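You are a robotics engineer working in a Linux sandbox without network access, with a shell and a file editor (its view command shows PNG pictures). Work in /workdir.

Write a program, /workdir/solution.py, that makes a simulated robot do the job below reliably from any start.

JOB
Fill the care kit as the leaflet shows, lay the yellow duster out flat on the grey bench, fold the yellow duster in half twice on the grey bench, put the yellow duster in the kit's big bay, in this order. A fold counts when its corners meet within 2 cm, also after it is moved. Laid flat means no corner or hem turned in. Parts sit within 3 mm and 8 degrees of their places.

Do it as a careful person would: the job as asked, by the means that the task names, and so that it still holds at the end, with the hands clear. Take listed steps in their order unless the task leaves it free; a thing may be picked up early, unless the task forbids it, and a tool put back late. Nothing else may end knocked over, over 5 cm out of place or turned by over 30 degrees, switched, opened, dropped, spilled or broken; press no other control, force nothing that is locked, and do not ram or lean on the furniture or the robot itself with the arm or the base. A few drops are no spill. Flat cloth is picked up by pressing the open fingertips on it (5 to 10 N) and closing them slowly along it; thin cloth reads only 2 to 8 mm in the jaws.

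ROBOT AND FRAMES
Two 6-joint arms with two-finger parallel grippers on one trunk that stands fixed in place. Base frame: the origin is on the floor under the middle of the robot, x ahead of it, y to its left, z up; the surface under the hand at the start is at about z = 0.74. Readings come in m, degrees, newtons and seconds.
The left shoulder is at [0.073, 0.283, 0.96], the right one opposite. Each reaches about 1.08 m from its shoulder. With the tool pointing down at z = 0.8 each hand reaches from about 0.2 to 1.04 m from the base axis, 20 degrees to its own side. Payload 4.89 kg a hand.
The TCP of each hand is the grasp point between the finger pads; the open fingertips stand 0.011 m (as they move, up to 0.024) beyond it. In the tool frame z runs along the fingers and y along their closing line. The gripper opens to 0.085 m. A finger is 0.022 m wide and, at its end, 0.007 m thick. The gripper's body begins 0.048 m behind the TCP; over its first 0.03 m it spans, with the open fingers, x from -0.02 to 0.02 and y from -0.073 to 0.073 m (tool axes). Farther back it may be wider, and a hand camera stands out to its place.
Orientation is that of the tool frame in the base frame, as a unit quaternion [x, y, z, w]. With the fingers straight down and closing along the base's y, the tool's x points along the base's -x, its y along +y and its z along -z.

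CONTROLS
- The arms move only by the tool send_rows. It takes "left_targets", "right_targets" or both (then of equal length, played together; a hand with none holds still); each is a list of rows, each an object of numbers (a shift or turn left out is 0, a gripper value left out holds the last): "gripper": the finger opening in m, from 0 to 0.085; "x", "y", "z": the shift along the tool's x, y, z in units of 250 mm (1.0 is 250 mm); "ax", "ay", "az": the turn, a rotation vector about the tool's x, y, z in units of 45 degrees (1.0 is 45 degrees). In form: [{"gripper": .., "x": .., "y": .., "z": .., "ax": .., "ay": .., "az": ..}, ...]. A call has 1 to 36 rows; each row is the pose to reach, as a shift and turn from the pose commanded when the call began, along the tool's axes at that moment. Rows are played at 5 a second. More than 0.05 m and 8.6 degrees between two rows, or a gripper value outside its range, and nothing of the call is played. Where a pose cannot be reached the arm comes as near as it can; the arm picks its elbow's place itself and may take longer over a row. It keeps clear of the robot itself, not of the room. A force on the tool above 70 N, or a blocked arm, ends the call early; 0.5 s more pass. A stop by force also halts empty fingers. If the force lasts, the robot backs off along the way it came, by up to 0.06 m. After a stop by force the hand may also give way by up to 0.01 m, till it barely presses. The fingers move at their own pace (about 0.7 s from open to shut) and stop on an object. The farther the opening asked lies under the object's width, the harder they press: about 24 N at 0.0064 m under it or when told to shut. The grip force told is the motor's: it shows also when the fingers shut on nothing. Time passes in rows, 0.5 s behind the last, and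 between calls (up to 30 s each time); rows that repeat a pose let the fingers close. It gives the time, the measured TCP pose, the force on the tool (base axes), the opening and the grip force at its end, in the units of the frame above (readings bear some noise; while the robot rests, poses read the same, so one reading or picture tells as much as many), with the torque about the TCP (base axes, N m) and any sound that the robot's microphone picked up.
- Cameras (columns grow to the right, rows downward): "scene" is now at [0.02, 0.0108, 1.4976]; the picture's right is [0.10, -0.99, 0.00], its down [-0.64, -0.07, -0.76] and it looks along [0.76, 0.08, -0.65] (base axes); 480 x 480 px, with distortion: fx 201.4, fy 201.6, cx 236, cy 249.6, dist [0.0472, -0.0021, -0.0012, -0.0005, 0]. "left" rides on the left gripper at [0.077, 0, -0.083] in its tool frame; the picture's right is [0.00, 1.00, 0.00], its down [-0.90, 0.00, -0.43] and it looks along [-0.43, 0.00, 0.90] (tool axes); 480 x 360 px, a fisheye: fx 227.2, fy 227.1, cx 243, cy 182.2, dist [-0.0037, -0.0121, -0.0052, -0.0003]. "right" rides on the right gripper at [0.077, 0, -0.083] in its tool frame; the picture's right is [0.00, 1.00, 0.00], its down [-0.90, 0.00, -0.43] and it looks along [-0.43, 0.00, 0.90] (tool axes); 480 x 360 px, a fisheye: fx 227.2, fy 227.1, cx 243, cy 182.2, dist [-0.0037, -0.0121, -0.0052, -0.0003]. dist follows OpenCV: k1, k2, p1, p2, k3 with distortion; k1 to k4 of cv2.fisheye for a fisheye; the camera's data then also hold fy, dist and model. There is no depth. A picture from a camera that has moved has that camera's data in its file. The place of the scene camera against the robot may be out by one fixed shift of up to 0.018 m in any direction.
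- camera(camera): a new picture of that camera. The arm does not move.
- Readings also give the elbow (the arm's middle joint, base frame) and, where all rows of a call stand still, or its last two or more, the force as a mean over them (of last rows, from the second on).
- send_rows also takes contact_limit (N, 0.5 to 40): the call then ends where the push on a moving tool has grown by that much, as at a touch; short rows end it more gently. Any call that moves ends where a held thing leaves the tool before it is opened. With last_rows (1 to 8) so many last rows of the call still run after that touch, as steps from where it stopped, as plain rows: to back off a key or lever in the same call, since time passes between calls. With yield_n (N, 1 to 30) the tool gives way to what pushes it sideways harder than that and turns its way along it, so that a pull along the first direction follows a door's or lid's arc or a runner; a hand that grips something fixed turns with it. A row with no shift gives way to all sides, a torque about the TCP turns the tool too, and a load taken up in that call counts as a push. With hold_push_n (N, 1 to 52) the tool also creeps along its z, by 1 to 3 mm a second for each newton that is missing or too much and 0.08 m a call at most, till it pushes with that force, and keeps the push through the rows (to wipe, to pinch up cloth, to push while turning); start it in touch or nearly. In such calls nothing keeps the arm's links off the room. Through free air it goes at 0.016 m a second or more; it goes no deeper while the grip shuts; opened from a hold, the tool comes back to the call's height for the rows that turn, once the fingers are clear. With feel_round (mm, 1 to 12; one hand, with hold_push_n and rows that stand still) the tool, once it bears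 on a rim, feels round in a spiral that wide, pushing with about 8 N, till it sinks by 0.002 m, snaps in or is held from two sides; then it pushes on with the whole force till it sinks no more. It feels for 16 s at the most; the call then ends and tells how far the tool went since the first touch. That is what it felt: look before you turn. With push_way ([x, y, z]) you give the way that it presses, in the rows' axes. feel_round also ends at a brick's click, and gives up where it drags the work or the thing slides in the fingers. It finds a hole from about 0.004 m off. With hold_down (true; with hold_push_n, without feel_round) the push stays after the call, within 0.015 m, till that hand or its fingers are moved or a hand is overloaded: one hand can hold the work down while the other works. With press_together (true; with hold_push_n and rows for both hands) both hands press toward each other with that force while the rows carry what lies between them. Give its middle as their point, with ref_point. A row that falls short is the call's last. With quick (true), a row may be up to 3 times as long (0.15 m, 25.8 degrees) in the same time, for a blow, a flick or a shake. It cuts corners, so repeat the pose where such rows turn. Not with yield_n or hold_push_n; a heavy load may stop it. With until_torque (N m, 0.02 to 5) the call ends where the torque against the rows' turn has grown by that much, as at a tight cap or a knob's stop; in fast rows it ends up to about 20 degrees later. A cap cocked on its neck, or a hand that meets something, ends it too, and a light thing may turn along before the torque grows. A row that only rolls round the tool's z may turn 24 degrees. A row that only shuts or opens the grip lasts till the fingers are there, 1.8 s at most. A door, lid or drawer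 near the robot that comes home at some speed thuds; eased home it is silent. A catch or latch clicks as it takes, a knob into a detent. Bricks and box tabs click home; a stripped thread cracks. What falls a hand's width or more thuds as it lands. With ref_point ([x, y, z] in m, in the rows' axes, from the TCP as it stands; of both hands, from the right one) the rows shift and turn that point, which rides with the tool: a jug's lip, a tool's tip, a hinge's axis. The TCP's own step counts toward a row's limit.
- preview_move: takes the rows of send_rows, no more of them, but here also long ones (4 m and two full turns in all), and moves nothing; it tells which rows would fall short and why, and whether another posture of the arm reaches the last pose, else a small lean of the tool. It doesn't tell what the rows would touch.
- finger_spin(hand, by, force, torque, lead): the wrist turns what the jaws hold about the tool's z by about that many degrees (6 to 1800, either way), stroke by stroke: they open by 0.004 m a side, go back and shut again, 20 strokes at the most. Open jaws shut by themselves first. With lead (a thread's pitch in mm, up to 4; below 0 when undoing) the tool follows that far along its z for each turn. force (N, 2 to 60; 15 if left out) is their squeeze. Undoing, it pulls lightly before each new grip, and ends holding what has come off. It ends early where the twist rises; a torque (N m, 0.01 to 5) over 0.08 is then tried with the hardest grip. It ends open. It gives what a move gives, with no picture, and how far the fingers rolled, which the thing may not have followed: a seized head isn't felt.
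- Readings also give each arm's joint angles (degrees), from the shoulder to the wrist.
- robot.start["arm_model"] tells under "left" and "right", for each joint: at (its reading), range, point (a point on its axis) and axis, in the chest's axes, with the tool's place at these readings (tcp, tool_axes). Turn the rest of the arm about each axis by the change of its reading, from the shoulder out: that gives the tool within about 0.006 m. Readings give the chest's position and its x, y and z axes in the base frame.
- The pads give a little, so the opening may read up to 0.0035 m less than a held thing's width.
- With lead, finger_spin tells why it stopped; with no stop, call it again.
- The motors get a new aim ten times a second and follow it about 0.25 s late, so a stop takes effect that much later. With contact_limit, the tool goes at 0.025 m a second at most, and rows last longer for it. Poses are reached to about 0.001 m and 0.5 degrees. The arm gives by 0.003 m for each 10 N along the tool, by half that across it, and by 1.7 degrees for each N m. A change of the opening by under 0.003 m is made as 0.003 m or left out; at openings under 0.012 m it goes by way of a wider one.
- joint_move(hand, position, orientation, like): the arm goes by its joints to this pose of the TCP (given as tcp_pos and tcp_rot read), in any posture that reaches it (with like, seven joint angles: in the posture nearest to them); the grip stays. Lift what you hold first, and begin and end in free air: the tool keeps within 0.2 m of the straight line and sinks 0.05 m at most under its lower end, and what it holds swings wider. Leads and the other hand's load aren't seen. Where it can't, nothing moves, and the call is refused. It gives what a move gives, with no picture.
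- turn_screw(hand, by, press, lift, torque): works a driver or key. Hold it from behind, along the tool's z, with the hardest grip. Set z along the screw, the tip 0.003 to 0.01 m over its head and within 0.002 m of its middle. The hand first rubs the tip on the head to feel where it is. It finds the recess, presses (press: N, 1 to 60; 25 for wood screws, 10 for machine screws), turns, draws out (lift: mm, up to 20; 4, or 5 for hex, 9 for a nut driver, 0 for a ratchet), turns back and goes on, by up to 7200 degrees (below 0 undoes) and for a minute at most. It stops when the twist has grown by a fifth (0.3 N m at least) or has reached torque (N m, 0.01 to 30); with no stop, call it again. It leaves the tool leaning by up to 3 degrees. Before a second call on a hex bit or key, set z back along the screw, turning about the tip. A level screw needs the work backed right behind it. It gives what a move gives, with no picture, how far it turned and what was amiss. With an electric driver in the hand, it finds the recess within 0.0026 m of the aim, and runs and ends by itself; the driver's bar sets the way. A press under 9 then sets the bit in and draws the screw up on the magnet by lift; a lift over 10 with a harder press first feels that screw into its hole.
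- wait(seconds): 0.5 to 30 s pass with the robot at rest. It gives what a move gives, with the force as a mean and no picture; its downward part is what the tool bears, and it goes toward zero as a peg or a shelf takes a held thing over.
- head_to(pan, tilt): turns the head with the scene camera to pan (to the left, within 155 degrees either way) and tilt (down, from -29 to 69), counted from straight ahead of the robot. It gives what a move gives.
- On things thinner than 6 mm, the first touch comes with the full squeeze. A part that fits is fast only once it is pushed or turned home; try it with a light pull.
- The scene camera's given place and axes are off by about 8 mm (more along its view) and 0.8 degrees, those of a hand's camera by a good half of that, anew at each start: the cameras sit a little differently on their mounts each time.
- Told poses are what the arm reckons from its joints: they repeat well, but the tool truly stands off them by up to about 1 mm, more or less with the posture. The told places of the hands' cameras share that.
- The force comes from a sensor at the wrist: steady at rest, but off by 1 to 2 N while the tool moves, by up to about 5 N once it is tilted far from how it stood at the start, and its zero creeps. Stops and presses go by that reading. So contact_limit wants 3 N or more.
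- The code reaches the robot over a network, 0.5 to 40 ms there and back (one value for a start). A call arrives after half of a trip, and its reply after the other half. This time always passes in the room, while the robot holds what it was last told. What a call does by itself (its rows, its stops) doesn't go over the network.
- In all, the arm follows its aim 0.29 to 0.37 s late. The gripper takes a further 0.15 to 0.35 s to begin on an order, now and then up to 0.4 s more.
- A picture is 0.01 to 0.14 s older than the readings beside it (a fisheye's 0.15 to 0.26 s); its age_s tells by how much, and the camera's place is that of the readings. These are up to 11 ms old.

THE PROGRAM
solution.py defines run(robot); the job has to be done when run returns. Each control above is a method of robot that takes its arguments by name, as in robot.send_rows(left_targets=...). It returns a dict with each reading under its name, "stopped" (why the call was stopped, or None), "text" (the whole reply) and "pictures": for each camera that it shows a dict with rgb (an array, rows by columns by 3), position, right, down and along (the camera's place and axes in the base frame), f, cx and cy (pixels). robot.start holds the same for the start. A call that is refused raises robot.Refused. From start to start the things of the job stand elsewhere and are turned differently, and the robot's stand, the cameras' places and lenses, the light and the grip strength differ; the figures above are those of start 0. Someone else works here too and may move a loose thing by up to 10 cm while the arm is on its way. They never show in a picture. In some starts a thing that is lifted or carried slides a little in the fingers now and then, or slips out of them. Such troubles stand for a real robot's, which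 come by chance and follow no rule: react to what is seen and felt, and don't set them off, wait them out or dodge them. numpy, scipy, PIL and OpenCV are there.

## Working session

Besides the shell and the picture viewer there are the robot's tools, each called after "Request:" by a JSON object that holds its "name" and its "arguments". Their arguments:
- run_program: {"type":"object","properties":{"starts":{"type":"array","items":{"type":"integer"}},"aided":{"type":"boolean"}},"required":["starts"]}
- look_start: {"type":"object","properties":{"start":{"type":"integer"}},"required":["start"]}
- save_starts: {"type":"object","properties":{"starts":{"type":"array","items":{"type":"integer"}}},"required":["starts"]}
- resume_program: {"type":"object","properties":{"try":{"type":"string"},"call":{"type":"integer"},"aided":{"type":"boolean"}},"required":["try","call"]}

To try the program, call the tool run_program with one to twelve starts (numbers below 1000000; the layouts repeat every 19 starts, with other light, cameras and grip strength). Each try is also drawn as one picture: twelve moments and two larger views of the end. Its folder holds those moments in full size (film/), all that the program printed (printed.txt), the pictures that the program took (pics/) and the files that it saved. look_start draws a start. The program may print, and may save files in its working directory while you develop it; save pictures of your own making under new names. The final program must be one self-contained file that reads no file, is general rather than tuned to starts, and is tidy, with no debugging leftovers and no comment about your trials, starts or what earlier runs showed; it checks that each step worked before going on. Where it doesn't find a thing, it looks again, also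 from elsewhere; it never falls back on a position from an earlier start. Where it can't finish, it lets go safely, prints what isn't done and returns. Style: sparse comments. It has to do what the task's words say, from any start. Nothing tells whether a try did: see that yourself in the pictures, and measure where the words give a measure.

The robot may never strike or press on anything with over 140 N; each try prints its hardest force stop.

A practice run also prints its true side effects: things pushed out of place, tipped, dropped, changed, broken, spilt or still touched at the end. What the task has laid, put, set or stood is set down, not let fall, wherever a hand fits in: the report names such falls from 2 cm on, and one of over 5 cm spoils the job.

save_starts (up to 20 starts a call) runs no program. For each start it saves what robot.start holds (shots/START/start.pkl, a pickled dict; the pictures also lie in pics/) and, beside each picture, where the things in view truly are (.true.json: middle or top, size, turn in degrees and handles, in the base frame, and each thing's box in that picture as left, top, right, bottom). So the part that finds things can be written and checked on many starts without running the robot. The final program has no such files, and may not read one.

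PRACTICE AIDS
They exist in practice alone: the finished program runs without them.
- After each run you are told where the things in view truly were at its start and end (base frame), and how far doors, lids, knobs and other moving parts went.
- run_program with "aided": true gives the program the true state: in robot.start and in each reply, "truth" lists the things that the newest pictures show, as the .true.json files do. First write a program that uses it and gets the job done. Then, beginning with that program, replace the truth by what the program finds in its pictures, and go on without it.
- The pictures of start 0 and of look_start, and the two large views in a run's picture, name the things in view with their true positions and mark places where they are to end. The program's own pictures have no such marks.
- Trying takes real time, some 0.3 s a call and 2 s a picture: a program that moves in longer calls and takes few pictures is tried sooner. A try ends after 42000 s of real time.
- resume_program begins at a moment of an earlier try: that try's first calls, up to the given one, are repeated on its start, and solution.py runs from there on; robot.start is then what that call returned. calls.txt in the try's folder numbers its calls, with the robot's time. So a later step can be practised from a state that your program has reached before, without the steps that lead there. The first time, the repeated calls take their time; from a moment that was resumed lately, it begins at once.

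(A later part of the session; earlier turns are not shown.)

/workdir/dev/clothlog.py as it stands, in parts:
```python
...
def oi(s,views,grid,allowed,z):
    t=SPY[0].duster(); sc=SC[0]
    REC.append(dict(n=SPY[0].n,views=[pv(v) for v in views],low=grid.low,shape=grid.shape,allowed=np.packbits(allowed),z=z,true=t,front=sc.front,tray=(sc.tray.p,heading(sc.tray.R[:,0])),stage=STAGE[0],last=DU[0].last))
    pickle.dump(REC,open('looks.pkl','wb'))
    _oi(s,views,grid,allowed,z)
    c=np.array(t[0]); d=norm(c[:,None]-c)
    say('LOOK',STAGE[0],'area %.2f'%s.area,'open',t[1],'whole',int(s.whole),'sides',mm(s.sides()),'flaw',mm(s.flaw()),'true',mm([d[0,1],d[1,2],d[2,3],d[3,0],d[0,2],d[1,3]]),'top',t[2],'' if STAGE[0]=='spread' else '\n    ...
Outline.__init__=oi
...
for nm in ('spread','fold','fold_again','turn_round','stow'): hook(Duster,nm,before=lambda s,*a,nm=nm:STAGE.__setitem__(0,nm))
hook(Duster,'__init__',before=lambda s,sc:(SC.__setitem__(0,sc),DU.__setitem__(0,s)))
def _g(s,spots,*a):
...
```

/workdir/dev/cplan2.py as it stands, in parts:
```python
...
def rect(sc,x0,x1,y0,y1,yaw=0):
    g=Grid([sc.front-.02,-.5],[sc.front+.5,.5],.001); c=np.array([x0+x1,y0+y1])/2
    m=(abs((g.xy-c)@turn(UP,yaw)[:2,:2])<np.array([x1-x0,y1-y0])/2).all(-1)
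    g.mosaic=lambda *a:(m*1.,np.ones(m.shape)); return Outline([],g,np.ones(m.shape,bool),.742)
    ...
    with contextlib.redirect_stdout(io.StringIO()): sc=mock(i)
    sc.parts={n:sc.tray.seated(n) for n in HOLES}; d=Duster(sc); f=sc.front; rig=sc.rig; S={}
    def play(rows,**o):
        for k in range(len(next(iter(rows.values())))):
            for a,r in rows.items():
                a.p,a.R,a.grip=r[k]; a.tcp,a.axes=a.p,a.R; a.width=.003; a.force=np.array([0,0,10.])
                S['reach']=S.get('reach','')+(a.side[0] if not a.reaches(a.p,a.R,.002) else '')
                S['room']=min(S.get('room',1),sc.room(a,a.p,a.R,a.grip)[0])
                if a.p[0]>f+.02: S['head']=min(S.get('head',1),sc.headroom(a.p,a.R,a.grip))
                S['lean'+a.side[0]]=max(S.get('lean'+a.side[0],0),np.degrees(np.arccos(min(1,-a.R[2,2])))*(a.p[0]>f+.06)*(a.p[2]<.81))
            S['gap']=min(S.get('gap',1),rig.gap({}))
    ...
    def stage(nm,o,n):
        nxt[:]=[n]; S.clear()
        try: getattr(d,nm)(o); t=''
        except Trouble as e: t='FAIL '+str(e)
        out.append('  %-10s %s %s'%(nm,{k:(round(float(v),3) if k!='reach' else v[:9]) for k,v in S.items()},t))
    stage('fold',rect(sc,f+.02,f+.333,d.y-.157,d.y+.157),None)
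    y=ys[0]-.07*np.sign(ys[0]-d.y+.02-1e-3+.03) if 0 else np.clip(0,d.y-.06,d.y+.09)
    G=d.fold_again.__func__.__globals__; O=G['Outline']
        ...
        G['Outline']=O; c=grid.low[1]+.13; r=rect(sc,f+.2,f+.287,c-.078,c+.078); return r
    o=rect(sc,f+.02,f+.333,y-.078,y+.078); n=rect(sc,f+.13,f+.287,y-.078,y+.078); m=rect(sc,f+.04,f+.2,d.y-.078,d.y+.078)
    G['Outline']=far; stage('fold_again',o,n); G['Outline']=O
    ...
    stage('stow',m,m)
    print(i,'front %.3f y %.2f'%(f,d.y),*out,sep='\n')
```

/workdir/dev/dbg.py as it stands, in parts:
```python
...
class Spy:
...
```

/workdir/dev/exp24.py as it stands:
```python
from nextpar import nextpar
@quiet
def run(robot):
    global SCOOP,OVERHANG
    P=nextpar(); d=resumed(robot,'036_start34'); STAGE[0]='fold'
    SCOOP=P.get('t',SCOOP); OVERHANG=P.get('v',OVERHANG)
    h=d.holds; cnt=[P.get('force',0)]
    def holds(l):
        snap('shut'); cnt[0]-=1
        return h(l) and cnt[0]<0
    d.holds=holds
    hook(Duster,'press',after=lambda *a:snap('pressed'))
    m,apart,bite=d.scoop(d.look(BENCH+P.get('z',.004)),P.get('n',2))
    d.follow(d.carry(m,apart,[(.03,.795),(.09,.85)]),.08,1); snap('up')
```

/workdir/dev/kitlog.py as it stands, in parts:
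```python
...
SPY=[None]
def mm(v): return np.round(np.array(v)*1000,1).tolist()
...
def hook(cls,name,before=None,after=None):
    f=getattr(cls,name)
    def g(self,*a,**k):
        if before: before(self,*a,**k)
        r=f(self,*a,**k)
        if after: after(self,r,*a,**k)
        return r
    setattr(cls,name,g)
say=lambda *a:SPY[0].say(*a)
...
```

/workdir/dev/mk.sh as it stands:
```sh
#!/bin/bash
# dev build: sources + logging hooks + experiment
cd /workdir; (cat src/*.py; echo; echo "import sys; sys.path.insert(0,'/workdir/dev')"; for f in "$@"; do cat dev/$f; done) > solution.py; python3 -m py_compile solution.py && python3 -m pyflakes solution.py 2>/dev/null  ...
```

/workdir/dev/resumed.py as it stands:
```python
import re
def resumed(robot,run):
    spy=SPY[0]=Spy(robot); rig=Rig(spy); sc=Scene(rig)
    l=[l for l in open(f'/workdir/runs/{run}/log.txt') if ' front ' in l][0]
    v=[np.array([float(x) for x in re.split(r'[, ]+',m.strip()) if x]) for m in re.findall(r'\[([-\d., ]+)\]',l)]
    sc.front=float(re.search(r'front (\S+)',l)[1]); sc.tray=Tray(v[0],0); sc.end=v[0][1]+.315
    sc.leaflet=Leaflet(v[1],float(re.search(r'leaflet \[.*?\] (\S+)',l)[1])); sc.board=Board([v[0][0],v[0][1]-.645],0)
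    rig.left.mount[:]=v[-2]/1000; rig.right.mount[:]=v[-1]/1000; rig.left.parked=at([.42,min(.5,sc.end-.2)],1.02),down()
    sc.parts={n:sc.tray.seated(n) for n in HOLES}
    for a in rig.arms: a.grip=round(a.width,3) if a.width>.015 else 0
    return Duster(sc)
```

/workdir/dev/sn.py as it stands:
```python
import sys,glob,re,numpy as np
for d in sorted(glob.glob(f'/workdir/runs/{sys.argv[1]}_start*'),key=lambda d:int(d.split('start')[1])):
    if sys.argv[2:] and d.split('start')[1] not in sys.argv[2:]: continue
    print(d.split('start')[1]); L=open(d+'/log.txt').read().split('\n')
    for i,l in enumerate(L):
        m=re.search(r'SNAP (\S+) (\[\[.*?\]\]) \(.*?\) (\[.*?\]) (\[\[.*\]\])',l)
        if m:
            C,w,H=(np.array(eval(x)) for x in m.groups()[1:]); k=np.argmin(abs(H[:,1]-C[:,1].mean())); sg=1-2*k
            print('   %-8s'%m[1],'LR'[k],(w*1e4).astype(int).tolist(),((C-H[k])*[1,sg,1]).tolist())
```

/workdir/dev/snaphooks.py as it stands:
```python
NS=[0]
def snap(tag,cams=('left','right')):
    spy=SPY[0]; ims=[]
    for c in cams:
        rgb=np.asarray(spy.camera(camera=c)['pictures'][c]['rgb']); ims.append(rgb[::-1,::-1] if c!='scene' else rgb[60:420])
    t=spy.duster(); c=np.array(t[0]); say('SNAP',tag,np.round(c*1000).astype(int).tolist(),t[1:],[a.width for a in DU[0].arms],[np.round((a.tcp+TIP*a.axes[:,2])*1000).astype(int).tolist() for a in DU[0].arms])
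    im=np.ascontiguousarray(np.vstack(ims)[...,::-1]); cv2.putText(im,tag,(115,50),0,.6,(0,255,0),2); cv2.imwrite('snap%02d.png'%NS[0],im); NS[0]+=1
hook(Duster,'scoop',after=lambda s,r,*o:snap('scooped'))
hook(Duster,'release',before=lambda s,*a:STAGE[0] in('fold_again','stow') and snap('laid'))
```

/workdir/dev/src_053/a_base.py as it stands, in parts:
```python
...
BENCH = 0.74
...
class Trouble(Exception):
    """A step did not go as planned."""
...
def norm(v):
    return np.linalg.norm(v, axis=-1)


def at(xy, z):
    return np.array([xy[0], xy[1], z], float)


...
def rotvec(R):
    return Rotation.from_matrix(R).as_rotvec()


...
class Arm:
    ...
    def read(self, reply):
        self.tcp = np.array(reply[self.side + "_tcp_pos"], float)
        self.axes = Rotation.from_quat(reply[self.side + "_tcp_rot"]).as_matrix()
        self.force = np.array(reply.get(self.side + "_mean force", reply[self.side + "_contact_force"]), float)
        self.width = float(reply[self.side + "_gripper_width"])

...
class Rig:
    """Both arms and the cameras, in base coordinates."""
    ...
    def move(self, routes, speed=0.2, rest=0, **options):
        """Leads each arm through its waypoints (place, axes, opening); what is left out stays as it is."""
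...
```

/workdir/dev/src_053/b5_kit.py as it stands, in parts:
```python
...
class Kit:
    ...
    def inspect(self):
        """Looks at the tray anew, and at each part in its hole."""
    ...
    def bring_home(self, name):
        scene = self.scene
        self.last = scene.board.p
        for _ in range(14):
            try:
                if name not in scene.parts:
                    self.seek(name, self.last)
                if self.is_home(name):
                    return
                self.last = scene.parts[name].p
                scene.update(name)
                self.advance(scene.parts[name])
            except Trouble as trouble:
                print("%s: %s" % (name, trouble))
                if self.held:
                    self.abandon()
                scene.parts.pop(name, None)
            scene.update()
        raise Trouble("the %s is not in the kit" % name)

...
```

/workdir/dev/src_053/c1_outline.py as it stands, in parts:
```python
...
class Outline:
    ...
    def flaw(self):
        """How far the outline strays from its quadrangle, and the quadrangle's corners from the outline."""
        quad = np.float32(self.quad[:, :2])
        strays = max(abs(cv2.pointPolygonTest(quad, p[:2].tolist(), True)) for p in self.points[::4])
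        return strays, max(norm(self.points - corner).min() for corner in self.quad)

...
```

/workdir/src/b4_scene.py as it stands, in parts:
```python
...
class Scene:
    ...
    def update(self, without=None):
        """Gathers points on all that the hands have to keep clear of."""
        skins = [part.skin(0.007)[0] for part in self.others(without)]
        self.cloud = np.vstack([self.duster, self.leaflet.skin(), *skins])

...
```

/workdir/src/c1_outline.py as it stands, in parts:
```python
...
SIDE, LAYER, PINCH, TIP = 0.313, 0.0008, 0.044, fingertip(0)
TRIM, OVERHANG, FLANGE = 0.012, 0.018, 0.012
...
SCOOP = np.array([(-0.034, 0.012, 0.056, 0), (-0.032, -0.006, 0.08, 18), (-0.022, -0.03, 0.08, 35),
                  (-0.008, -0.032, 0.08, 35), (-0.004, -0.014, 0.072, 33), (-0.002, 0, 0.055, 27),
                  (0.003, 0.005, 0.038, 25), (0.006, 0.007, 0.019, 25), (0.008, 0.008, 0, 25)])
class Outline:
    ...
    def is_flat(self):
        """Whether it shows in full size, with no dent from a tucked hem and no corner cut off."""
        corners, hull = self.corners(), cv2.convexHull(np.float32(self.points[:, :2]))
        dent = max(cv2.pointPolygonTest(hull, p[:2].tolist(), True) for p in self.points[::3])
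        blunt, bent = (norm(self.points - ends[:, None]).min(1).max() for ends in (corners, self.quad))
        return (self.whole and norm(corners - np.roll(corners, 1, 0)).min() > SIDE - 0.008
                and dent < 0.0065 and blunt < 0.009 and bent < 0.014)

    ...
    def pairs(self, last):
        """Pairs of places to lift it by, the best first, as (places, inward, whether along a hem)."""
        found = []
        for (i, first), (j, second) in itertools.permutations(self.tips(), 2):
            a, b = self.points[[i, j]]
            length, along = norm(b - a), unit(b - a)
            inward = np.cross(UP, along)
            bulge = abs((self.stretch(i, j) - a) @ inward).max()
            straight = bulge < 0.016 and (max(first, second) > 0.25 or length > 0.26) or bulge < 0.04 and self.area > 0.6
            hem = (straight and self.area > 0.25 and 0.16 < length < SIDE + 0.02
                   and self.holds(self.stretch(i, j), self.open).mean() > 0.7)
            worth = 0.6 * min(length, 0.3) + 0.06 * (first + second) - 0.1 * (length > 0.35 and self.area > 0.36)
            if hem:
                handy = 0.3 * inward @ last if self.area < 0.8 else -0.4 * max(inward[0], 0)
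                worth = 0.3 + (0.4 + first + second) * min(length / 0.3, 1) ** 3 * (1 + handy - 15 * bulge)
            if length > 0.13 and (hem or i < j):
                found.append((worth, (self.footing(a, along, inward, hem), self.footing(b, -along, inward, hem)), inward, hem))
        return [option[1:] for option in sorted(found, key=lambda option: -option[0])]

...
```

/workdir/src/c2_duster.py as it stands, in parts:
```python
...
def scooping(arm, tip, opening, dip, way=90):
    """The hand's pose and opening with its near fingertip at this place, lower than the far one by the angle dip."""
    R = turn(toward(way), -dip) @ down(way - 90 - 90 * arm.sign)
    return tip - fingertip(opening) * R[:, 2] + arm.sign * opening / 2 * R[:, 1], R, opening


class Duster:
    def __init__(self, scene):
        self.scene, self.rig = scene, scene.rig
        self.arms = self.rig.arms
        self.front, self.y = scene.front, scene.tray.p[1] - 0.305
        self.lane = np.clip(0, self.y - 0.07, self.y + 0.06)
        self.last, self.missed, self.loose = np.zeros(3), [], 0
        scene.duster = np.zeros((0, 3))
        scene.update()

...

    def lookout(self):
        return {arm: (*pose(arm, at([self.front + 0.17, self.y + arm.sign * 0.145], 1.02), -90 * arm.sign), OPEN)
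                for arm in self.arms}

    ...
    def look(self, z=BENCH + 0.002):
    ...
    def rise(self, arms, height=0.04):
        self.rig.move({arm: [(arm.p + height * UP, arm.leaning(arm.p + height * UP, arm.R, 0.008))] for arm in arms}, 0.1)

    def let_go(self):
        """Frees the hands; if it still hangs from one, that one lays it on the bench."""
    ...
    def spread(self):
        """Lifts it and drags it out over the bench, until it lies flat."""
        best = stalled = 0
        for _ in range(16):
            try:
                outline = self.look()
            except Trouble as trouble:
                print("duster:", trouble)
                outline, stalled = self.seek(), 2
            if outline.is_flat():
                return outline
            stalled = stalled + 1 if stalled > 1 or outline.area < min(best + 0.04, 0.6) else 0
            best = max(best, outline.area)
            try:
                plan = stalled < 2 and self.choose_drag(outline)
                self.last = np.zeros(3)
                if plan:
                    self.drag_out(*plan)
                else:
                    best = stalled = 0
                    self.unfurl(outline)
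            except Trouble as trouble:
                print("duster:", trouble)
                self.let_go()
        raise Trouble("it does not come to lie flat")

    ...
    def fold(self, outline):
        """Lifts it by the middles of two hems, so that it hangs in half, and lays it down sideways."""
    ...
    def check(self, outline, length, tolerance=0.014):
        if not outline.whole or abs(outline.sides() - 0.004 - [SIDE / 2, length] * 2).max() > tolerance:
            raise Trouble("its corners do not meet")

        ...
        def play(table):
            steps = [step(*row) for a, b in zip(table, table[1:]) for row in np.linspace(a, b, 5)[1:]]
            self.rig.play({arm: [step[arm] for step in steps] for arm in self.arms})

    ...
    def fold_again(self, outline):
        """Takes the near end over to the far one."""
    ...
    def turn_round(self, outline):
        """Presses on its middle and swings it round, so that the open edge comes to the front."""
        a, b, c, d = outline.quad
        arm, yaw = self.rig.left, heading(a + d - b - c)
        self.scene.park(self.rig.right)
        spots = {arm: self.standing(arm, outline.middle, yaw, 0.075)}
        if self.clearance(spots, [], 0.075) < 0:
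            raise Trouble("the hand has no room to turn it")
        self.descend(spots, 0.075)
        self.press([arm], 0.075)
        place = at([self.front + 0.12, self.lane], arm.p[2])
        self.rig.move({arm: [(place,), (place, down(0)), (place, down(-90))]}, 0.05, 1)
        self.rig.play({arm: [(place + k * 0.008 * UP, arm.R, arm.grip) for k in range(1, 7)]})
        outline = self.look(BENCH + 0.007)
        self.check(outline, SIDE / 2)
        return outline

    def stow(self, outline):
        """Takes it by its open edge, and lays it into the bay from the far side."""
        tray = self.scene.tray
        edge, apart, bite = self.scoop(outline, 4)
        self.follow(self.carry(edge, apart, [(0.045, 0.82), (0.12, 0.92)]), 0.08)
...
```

```bash
cd /workdir && python3 - <<'E'
def sub(f,a,b,n=1):
    s=open(f).read(); assert s.count(a)>=1,(f,a); open(f,'w').write(s.replace(a,b) if n==0 else s.replace(a,b,n))
f='src/c1_outline.py'
sub(f,"handy = 0.3 * inward @ last if self.area < 0.8 else -0.4 * max(inward[0], 0)","handy = 0.3 * inward @ last if self.area < 0.8 else 0.2 * min(inward @ last, 0) - 0.4 * max(inward[0], 0)")
f='src/c2_duster.py'
s=open(f).read()
i=s.index("        self.front, self.y = scene.front"); j=s.index("    def lookout(self):")
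s=s[:i]+'''        self.front = self.y = None
        self.last, self.missed, self.loose = np.zeros(3), [], 0

    def begin(self):
        scene = self.scene
        self.front, self.y = scene.front, scene.tray.p[1] - 0.305
        scene.duster = np.zeros((0, 3))
        scene.update()

    def pack(self, kit):
        for _ in range(4):
            try:
                self.begin()
                self.turn_round(self.fold_again(self.fold(self.spread())))
                kit.inspect()
                self.scene.update()
                return self.stow()
            except Trouble as trouble:
                print("duster:", trouble)
                self.let_go()
        raise Trouble("the duster is not folded and in its bay")

'''+s[j:]
open(f,'w').write(s)
sub(f,"place = at([self.front + 0.12, self.lane], arm.p[2])","place = at([self.front + 0.12, np.clip(0, self.y - 0.07, self.y + 0.06)], arm.p[2])")
sub(f,"""arm.R, arm.grip) for k in range(1, 7)]})
        outline = self.look(BENCH + 0.007)
        self.check(outline, SIDE / 2)
        return outline

    def stow(self, outline):
        \"\"\"Takes it by its open edge, and lays it into the bay from the far side.\"\"\"
        tray = self.scene.tray
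""","""arm.R, arm.grip) for k in range(1, 7)]})
        self.rise([arm], 0.1)

    def stow(self):
        \"\"\"Takes it by its open edge, and lays it into the bay from the far side.\"\"\"
        tray = self.scene.tray
        outline = self.look(BENCH + 0.007)
        self.check(outline, SIDE / 2)
""")
sub(f,"for _ in range(16):","for _ in range(14):")
sub('dev/clothlog.py',"'flaw',mm(s.flaw())","'flaw',[int(s.is_flat())]")
sub('dev/clothlog.py',"hook(Duster,'__init__',before=lambda s,sc:","hook(Duster,'__init__',before=lambda s,sc:")
sub('dev/resumed.py',"    return Duster(sc)","    d=Duster(sc); d.begin(); return d")
sub('dev/cplan2.py',"d=Duster(sc); f=sc.front","d=Duster(sc); d.begin(); f=sc.front")
sub('dev/cplan2.py',"a.width=.003","a.width=.005")
sub('dev/cplan2.py',"getattr(d,nm)(o); t=''","getattr(d,nm)(*[o][nm=='stow':]); t=''")
sub('dev/cplan2.py',"m=rect(sc,f+.04,f+.2,d.y-.078,d.y+.078)","ln=np.clip(0,d.y-.07,d.y+.06); m=rect(sc,f+.04,f+.2,ln-.078,ln+.078)")
sub('dev/cplan2.py',"y=ys[0]-.07*np.sign(ys[0]-d.y+.02-1e-3+.03) if 0 else np.clip(0,d.y-.06,d.y+.09)","y=ys[0]+.07*d.loose")
sub('dev/cplan2.py',"'front %.3f y %.2f'%(f,d.y)","'front %.3f y %.2f strip %.3f'%(f,d.y,y)")
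E
cd dev; for i in 0 5 6 7 10 12 15 16 17; do timeout 500 python3 cplan2.py $i > /tmp/cp$i.txt 2>&1 & done; wait; cat /tmp/cp{0,5,6,7,10,12,15,16,17}.txt | grep -v "  fold \|turn_round" | cut -c1-150
```

```text
0
front 0.505 y 0.13 strip 0.040
  fold_again {'reach': '', 'room': 0.084, 'head': 0.009, 'leanl': 0.0, 'leanr': 0.0, 'gap': 0.04} 
  stow       {'reach': '', 'room': 0.053, 'head': 0.008, 'leanl': 0.0, 'leanr': 17.598, 'gap': 0.038} FAIL it does not lie inside the bay
5
front 0.355 y 0.08 strip -0.010
  fold_again {'reach': '', 'room': 0.066, 'head': 0.009, 'leanl': 0.0, 'leanr': 0.0, 'gap': 0.039} 
  stow       {'reach': '', 'room': 0.054, 'head': 0.009, 'leanl': 0.0, 'leanr': 0.0, 'gap': 0.027} FAIL it does not lie inside the bay
6
front 0.555 y -0.02 strip 0.008
  fold_again {'reach': '', 'room': 0.035, 'head': 0.009, 'leanl': 0.0, 'leanr': 0.0, 'gap': 0.039} 
  stow       {'reach': '', 'room': 0.028, 'head': 0.009, 'leanl': 0.0, 'leanr': 0.0, 'gap': 0.038} FAIL it does not lie inside the bay
7
front 0.355 y -0.02 strip 0.010
  fold_again {'reach': '', 'room': 0.033, 'head': 0.009, 'leanl': 0.0, 'leanr': 0.0, 'gap': 0.039} 
  stow       {'reach': '', 'room': 0.034, 'head': 0.009, 'leanl': 0.0, 'leanr': 0.0, 'gap': 0.037} FAIL it does not lie inside the bay
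10
front 0.355 y 0.03 strip 0.000
  fold_again {'reach': '', 'room': 0.068, 'head': 0.009, 'leanl': 0.0, 'leanr': 0.0, 'gap': 0.039} 
  stow       {'reach': '', 'room': 0.05, 'head': 0.009, 'leanl': 0.0, 'leanr': 0.0, 'gap': 0.033} FAIL it does not lie inside the bay
12
front 0.555 y 0.13 strip 0.041
  fold_again {'reach': '', 'room': 0.084, 'head': 0.009, 'leanl': 0.0, 'leanr': 0.0, 'gap': 0.039} 
  stow       {'reach': '', 'room': 0.052, 'head': 0.003, 'leanl': 0.0, 'leanr': 27.598, 'gap': 0.038} FAIL it does not lie inside the bay
15
front 0.405 y 0.13 strip 0.040
  fold_again {'reach': '', 'room': 0.1, 'head': 0.009, 'leanl': 0.0, 'leanr': 0.0, 'gap': 0.04} 
  stow       {'reach': '', 'room': 0.054, 'head': 0.009, 'leanl': 0.0, 'leanr': 4.0, 'gap': 0.022} FAIL it does not lie inside the bay
16
front 0.405 y -0.07 strip -0.040
  fold_again {'reach': '', 'room': 0.034, 'head': 0.009, 'leanl': 0.0, 'leanr': 0.0, 'gap': 0.038} 
  stow       {'reach': '', 'room': 0.02, 'head': 0.009, 'leanl': 0.0, 'leanr': 0.0, 'gap': 0.039} FAIL it does not lie inside the bay
17
front 0.505 y -0.07 strip -0.040
  fold_again {'reach': '', 'room': 0.034, 'head': 0.009, 'leanl': 0.0, 'leanr': 0.0, 'gap': 0.038} 
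  stow       {'reach': '', 'room': 0.019, 'head': 0.009, 'leanl': 0.0, 'leanr': 0.0, 'gap': 0.039} FAIL it does not lie inside the bay
```

```bash
cd /workdir/dev && cat > exp25.py <<'E'
@quiet
def run(robot):
    spy=SPY[0]=Spy(robot); rig=Rig(spy); front=.355
    for y in (0,.04,-.04):
        def step(ahead,high,opening,dip,up=0): return {a:scooping(a,np.array([front-TRIM+ahead,y+a.sign*.062,BENCH+high+up]),opening,dip) for a in rig.arms}
        rig.move({a:[(at([.42,y+a.sign*.2],1.0),step(0,0,.056,0)[a][1]),step(.03,.1,.056,0)[a],step(*SCOOP[0])[a]] for a in rig.arms},rest=2)
        T=SCOOP-np.outer([1,1,1,.8,.3,0,0,0,0],[.008,0,0,0])
        for a,b in zip(T,T[1:]):
            st=[step(*r) for r in np.linspace(a,b,5)[1:]]; st+=st[-1:]
            r=rig.play({k:[s[k] for s in st] for k in rig.arms})
            say(y,b,r,[(mm(norm(k.tcp-st[-1][k][0])),round(np.degrees(norm(rotvec(k.axes.T@st[-1][k][1]))),1),k.force.round(0).tolist()) for k in rig.arms])
        rig.move({a:[step(.02,.06,0,25)[a],step(.05,.15,.056,0)[a]] for a in rig.arms})
E
./mk.sh kitlog.py exp25.py
```

```text
(no output)
```

Request:
{"name": "run_program", "arguments": {"starts": [5], "aided": true}}

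```text
start 5: the program ran to its end; ended at 60 s after 30 calls; force stops 0; side effects: none; picture: runs/057_start5/film.png
truly, at the start (base frame, m): green wax tin middle [0.552, -0.305, 0.766], turned -106.0 degrees; red wax tin middle [0.419, -0.189, 0.766], turned 151.0 degrees; oil bottle middle [0.587, -0.181, 0.79], turned 21.0 degrees; cream filler stick middle [0.447, -0.321, 0.783], turned -81.0 degrees; orange filler stick middle [0.459, -0.265, 0.783], turned -81.0 degrees; brown filler stick middle [0.532, -0.183, 0.783], turned -81.0 degrees; black filler stick middle [0.531, -0.245, 0.783], turned -81.0 degrees; round wax brush middle [0.71, -0.241, 0.78], turned -5.0 degrees; yellow duster middle [0.524, 0.035, 0.764], its own corners [[0.578, 0.054, 0.741], [0.593, -0.029, 0.741], [0.506, 0.065, 0.807], [0.545, 0.136, 0.741]], 20% lying open; grey bench top [0.695, 0.06, 0.74], turned -90.0 degrees; kit's big bay top [0.494, 0.385, 0.746], turned -90.0 degrees; polish parts board middle [0.541, -0.244, 0.744], turned -81.0 degrees; care kit tray middle [0.555, 0.385, 0.751], turned -90.0 degrees; care kit leaflet middle [0.842, 0.028, 0.873], turned -84.0 degrees
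truly, at the end (base frame, m): green wax tin middle [0.552, -0.305, 0.766], turned -106.0 degrees; red wax tin middle [0.419, -0.189, 0.766], turned 151.0 degrees; oil bottle middle [0.587, -0.181, 0.79], turned 21.0 degrees; cream filler stick middle [0.447, -0.321, 0.783], turned -81.0 degrees; orange filler stick middle [0.459, -0.265, 0.783], turned -81.0 degrees; brown filler stick middle [0.532, -0.183, 0.783], turned -81.0 degrees; black filler stick middle [0.531, -0.245, 0.783], turned -81.0 degrees; round wax brush middle [0.71, -0.241, 0.78], turned -5.0 degrees; yellow duster middle [0.524, 0.035, 0.764], its own corners [[0.578, 0.054, 0.741], [0.593, -0.029, 0.741], [0.506, 0.065, 0.807], [0.545, 0.136, 0.741]], 20% lying open; grey bench top [0.695, 0.06, 0.74], turned -90.0 degrees; kit's big bay top [0.494, 0.385, 0.746], turned -90.0 degrees; polish parts board middle [0.541, -0.244, 0.744], turned -81.0 degrees; care kit leaflet middle [0.842, 0.028, 0.873], turned -84.0 degrees; care kit tray middle [0.555, 0.385, 0.751], turned -90.0 degrees
```

```bash
cd /workdir/dev && cut -c1-200 ../runs/057_start5/log.txt; ./mk.sh kitlog.py clothlog.py resumed.py snaphooks.py exp24.py; printf 'force=1\nforce=1,z=.007,n=4\n' > queue.txt
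```

```text
[2 7s 6r] 0 [-0.04  -0.006  0.08  18.   ] None [(0.9, np.float64(0.2), [-1.0, -0.0, 1.0]), (0.7, np.float64(0.3), [-1.0, 1.0, 1.0])]
[3 8s 7r] 0 [-0.03 -0.03  0.08 35.  ] None [(0.6, np.float64(0.2), [-2.0, -0.0, 1.0]), (0.5, np.float64(0.2), [-0.0, 1.0, 1.0])]
[4 10s 8r] 0 [-0.0144 -0.032   0.08   35.    ] None [(0.4, np.float64(0.2), [-2.0, -0.0, 0.0]), (0.4, np.float64(0.2), [-1.0, 1.0, 1.0])]
[5 12s 10r] 0 [-0.0064 -0.014   0.072  33.    ] None [(0.5, np.float64(0.2), [-1.0, -1.0, 0.0]), (0.9, np.float64(0.4), [-0.0, 1.0, 0.0])]
[6 13s 11r] 0 [-0.002  0.     0.055 27.   ] None [(1.0, np.float64(0.3), [-1.0, -1.0, -0.0]), (0.9, np.float64(0.3), [-1.0, 0.0, -0.0])]
[7 15s 13r] 0 [ 0.003  0.005  0.038 25.   ] None [(0.4, np.float64(0.3), [-1.0, -0.0, -0.0]), (1.0, np.float64(0.2), [-1.0, 0.0, 0.0])]
[8 17s 14r] 0 [ 0.006  0.007  0.019 25.   ] None [(0.6, np.float64(0.3), [-1.0, -0.0, 0.0]), (0.8, np.float64(0.2), [0.0, 1.0, 0.0])]
[9 18s 16r] 0 [ 0.008  0.008  0.    25.   ] None [(0.6, np.float64(0.3), [-1.0, -0.0, 1.0]), (0.9, np.float64(0.3), [-0.0, 1.0, 1.0])]
[12 26s 22r] 0.04 [-0.04  -0.006  0.08  18.   ] None [(0.5, np.float64(0.3), [-1.0, -1.0, 0.0]), (0.8, np.float64(0.4), [-0.0, 0.0, 1.0])]
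[13 27s 24r] 0.04 [-0.03 -0.03  0.08 35.  ] None [(0.8, np.float64(0.3), [-1.0, -1.0, 1.0]), (0.9, np.float64(0.5), [-0.0, 1.0, 1.0])]
[14 29s 25r] 0.04 [-0.0144 -0.032   0.08   35.    ] None [(0.5, np.float64(0.2), [-2.0, -0.0, 0.0]), (0.6, np.float64(0.5), [-1.0, 1.0, 0.0])]
[15 31s 27r] 0.04 [-0.0064 -0.014   0.072  33.    ] None [(0.4, np.float64(0.2), [-1.0, -1.0, 0.0]), (0.6, np.float64(0.6), [-0.0, 1.0, 0.0])]
[16 33s 29r] 0.04 [-0.002  0.     0.055 27.   ] None [(0.4, np.float64(0.4), [-1.0, -0.0, 0.0]), (0.7, np.float64(0.1), [0.0, 1.0, 0.0])]
[17 35s 30r] 0.04 [ 0.003  0.005  0.038 25.   ] None [(0.6, np.float64(0.1), [-2.0, -1.0, 0.0]), (0.3, np.float64(0.2), [-0.0, 0.0, 1.0])]
[18 36s 31r] 0.04 [ 0.006  0.007  0.019 25.   ] None [(0.8, np.float64(0.2), [-1.0, -1.0, 1.0]), (0.5, np.float64(0.2), [0.0, 1.0, 0.0])]
[19 38s 33r] 0.04 [ 0.008  0.008  0.    25.   ] None [(0.2, np.float64(0.2), [-1.0, -0.0, 0.0]), (0.7, np.float64(0.2), [0.0, 1.0, 1.0])]
[22 45s 40r] -0.04 [-0.04  -0.006  0.08  18.   ] None [(0.6, np.float64(0.4), [-1.0, -0.0, 0.0]), (0.7, np.float64(0.3), [0.0, 1.0, 0.0])]
[23 47s 41r] -0.04 [-0.03 -0.03  0.08 35.  ] None [(0.5, np.float64(0.3), [-2.0, -0.0, 1.0]), (1.1, np.float64(0.3), [-0.0, 1.0, 1.0])]
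[24 49s 42r] -0.04 [-0.0144 -0.032   0.08   35.    ] None [(0.9, np.float64(0.3), [-2.0, -0.0, -0.0]), (0.7, np.float64(0.3), [-1.0, 0.0, 0.0])]
[25 51s 44r] -0.04 [-0.0064 -0.014   0.072  33.    ] None [(0.6, np.float64(0.4), [-2.0, -0.0, 0.0]), (0.6, np.float64(0.3), [-0.0, 1.0, 0.0])]
[26 53s 46r] -0.04 [-0.002  0.     0.055 27.   ] None [(0.5, np.float64(0.5), [-1.0, -1.0, -0.0]), (0.7, np.float64(0.3), [0.0, 0.0, 0.0])]
[27 54s 47r] -0.04 [ 0.003  0.005  0.038 25.   ] None [(0.6, np.float64(0.3), [-1.0, -0.0, -0.0]), (0.6, np.float64(0.4), [0.0, 1.0, 0.0])]
[28 56s 48r] -0.04 [ 0.006  0.007  0.019 25.   ] None [(0.4, np.float64(0.3), [-1.0, -1.0, 1.0]), (0.3, np.float64(0.4), [0.0, 1.0, 0.0])]
[29 58s 50r] -0.04 [ 0.008  0.008  0.    25.   ] None [(0.8, np.float64(0.3), [-1.0, -0.0, 0.0]), (0.3, np.float64(0.3), [0.0, 0.0, 0.0])]
```

Request:
{"name": "resume_program", "arguments": {"try": "036_start34", "call": 109, "aided": true}}

```text
start 34: the program ran to its end; ended at 337 s after 32 calls; force stops 0; side effects: duster is still touched; picture: runs/058_start34/film.png
truly, at the start (base frame, m): green wax tin middle [0.665, -0.286, 0.766], turned 21.0 degrees; red wax tin middle [0.477, -0.132, 0.766], turned -179.0 degrees; oil bottle middle [0.82, -0.216, 0.757], turned 90.0 degrees; cream filler stick middle [0.5, -0.277, 0.783], turned -90.0 degrees; orange filler stick middle [0.52, -0.223, 0.783], turned -90.0 degrees; brown filler stick middle [0.605, -0.153, 0.783], turned -90.0 degrees; black filler stick middle [0.595, -0.215, 0.783], turned -90.0 degrees; round wax brush middle [0.745, -0.151, 0.788], turned -141.0 degrees; yellow duster middle [0.579, 0.161, 0.761], its own corners [[0.636, 0.185, 0.741], [0.66, 0.102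, 0.741], [0.574, 0.181, 0.803], [0.603, 0.251, 0.741]], 20% lying open; grey bench top [0.745, 0.11, 0.74], turned -90.0 degrees; kit's big bay top [0.544, 0.435, 0.746], turned -90.0 degrees; care kit tray middle [0.605, 0.435, 0.751], turned -90.0 degrees; polish parts board middle [0.605, -0.215, 0.744], turned -90.0 degrees
truly, at the end (base frame, m): green wax tin middle [0.665, -0.286, 0.766], turned 21.0 degrees; red wax tin middle [0.477, -0.132, 0.766], turned -179.0 degrees; oil bottle middle [0.82, -0.216, 0.757], turned 90.0 degrees; cream filler stick middle [0.5, -0.277, 0.783], turned -90.0 degrees; orange filler stick middle [0.52, -0.223, 0.783], turned -90.0 degrees; brown filler stick middle [0.605, -0.153, 0.783], turned -90.0 degrees; black filler stick middle [0.595, -0.215, 0.783], turned -90.0 degrees; round wax brush middle [0.745, -0.151, 0.788], turned -141.0 degrees; yellow duster middle [0.543, 0.032, 0.775], its own corners [[0.483, 0.1, 0.872], [0.675, 0.104, 0.741], [0.667, 0.11, 0.742], [0.484, 0.104, 0.885]], 32% lying open; grey bench top [0.745, 0.11, 0.74], turned -90.0 degrees; kit's big bay top [0.544, 0.435, 0.746], turned -90.0 degrees; polish parts board middle [0.605, -0.215, 0.744], turned -90.0 degrees; care kit tray middle [0.605, 0.435, 0.751], turned -90.0 degrees; care kit leaflet middle [0.932, 0.093, 0.873], turned -82.0 degrees
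```

```bash
cd /workdir && python3 dev/sn.py 058; wc -l src/*.py; cat src/d_run.py
```

```text
34
   pressed  L [568, 571] [[-12, 5, 5], [304, 9, 5], [300, 13, 5], [-12, 14, 9]]
   shut     L [32, 27] [[-8, 4, 17], [287, 7, -17], [281, 11, -16], [-13, 7, 30]]
   pressed  L [564, 568] [[-14, 4, -3], [299, 8, 4], [293, 12, 4], [-19, 10, 3]]
   shut     L [23, 109] [[-12, 3, 24], [275, 8, -15], [267, 14, -14], [-16, 8, 37]]
   scooped  L [23, 109] [[-12, 3, 24], [275, 8, -15], [267, 14, -14], [-16, 8, 37]]
   up       L [23, 100] [[0, 4, 26], [192, 8, -105], [184, 14, -104], [1, 8, 39]]
  386 src/a_base.py
   79 src/b1_fit.py
  198 src/b2_parts.py
  123 src/b3_tray.py
  179 src/b4_scene.py
  387 src/b5_kit.py
  127 src/c1_outline.py
  397 src/c2_duster.py
   25 src/d_run.py
 1901 total


# ---------------------------------------------------------------- the job

def run(robot):
    rig = Rig(robot)
    scene = Scene(rig)
    kit, duster = Kit(scene), Duster(scene)
    steps = [("finding the things", scene.survey), ("filling the kit", kit.fill),
             ("spreading, folding and stowing the duster", lambda: duster.pack(kit)),
             ("checking the kit", kit.fill)]
    for k, (_, step) in enumerate(steps):
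        try:
            step()
        except (Trouble, Lost, robot.Refused) as trouble:
            print("Not done (%s): %s." % (trouble, "; ".join(name for name, _ in steps[k:])))
            break
    endings = [kit.abandon] if kit.held else [duster.let_go]
    if scene.leaflet:
        endings += [functools.partial(scene.park, arm) for arm in rig.arms]
    for ending in endings:
        try:
            ending()
        except (Trouble, robot.Refused) as trouble:
            print("While clearing the hands:", trouble)
```

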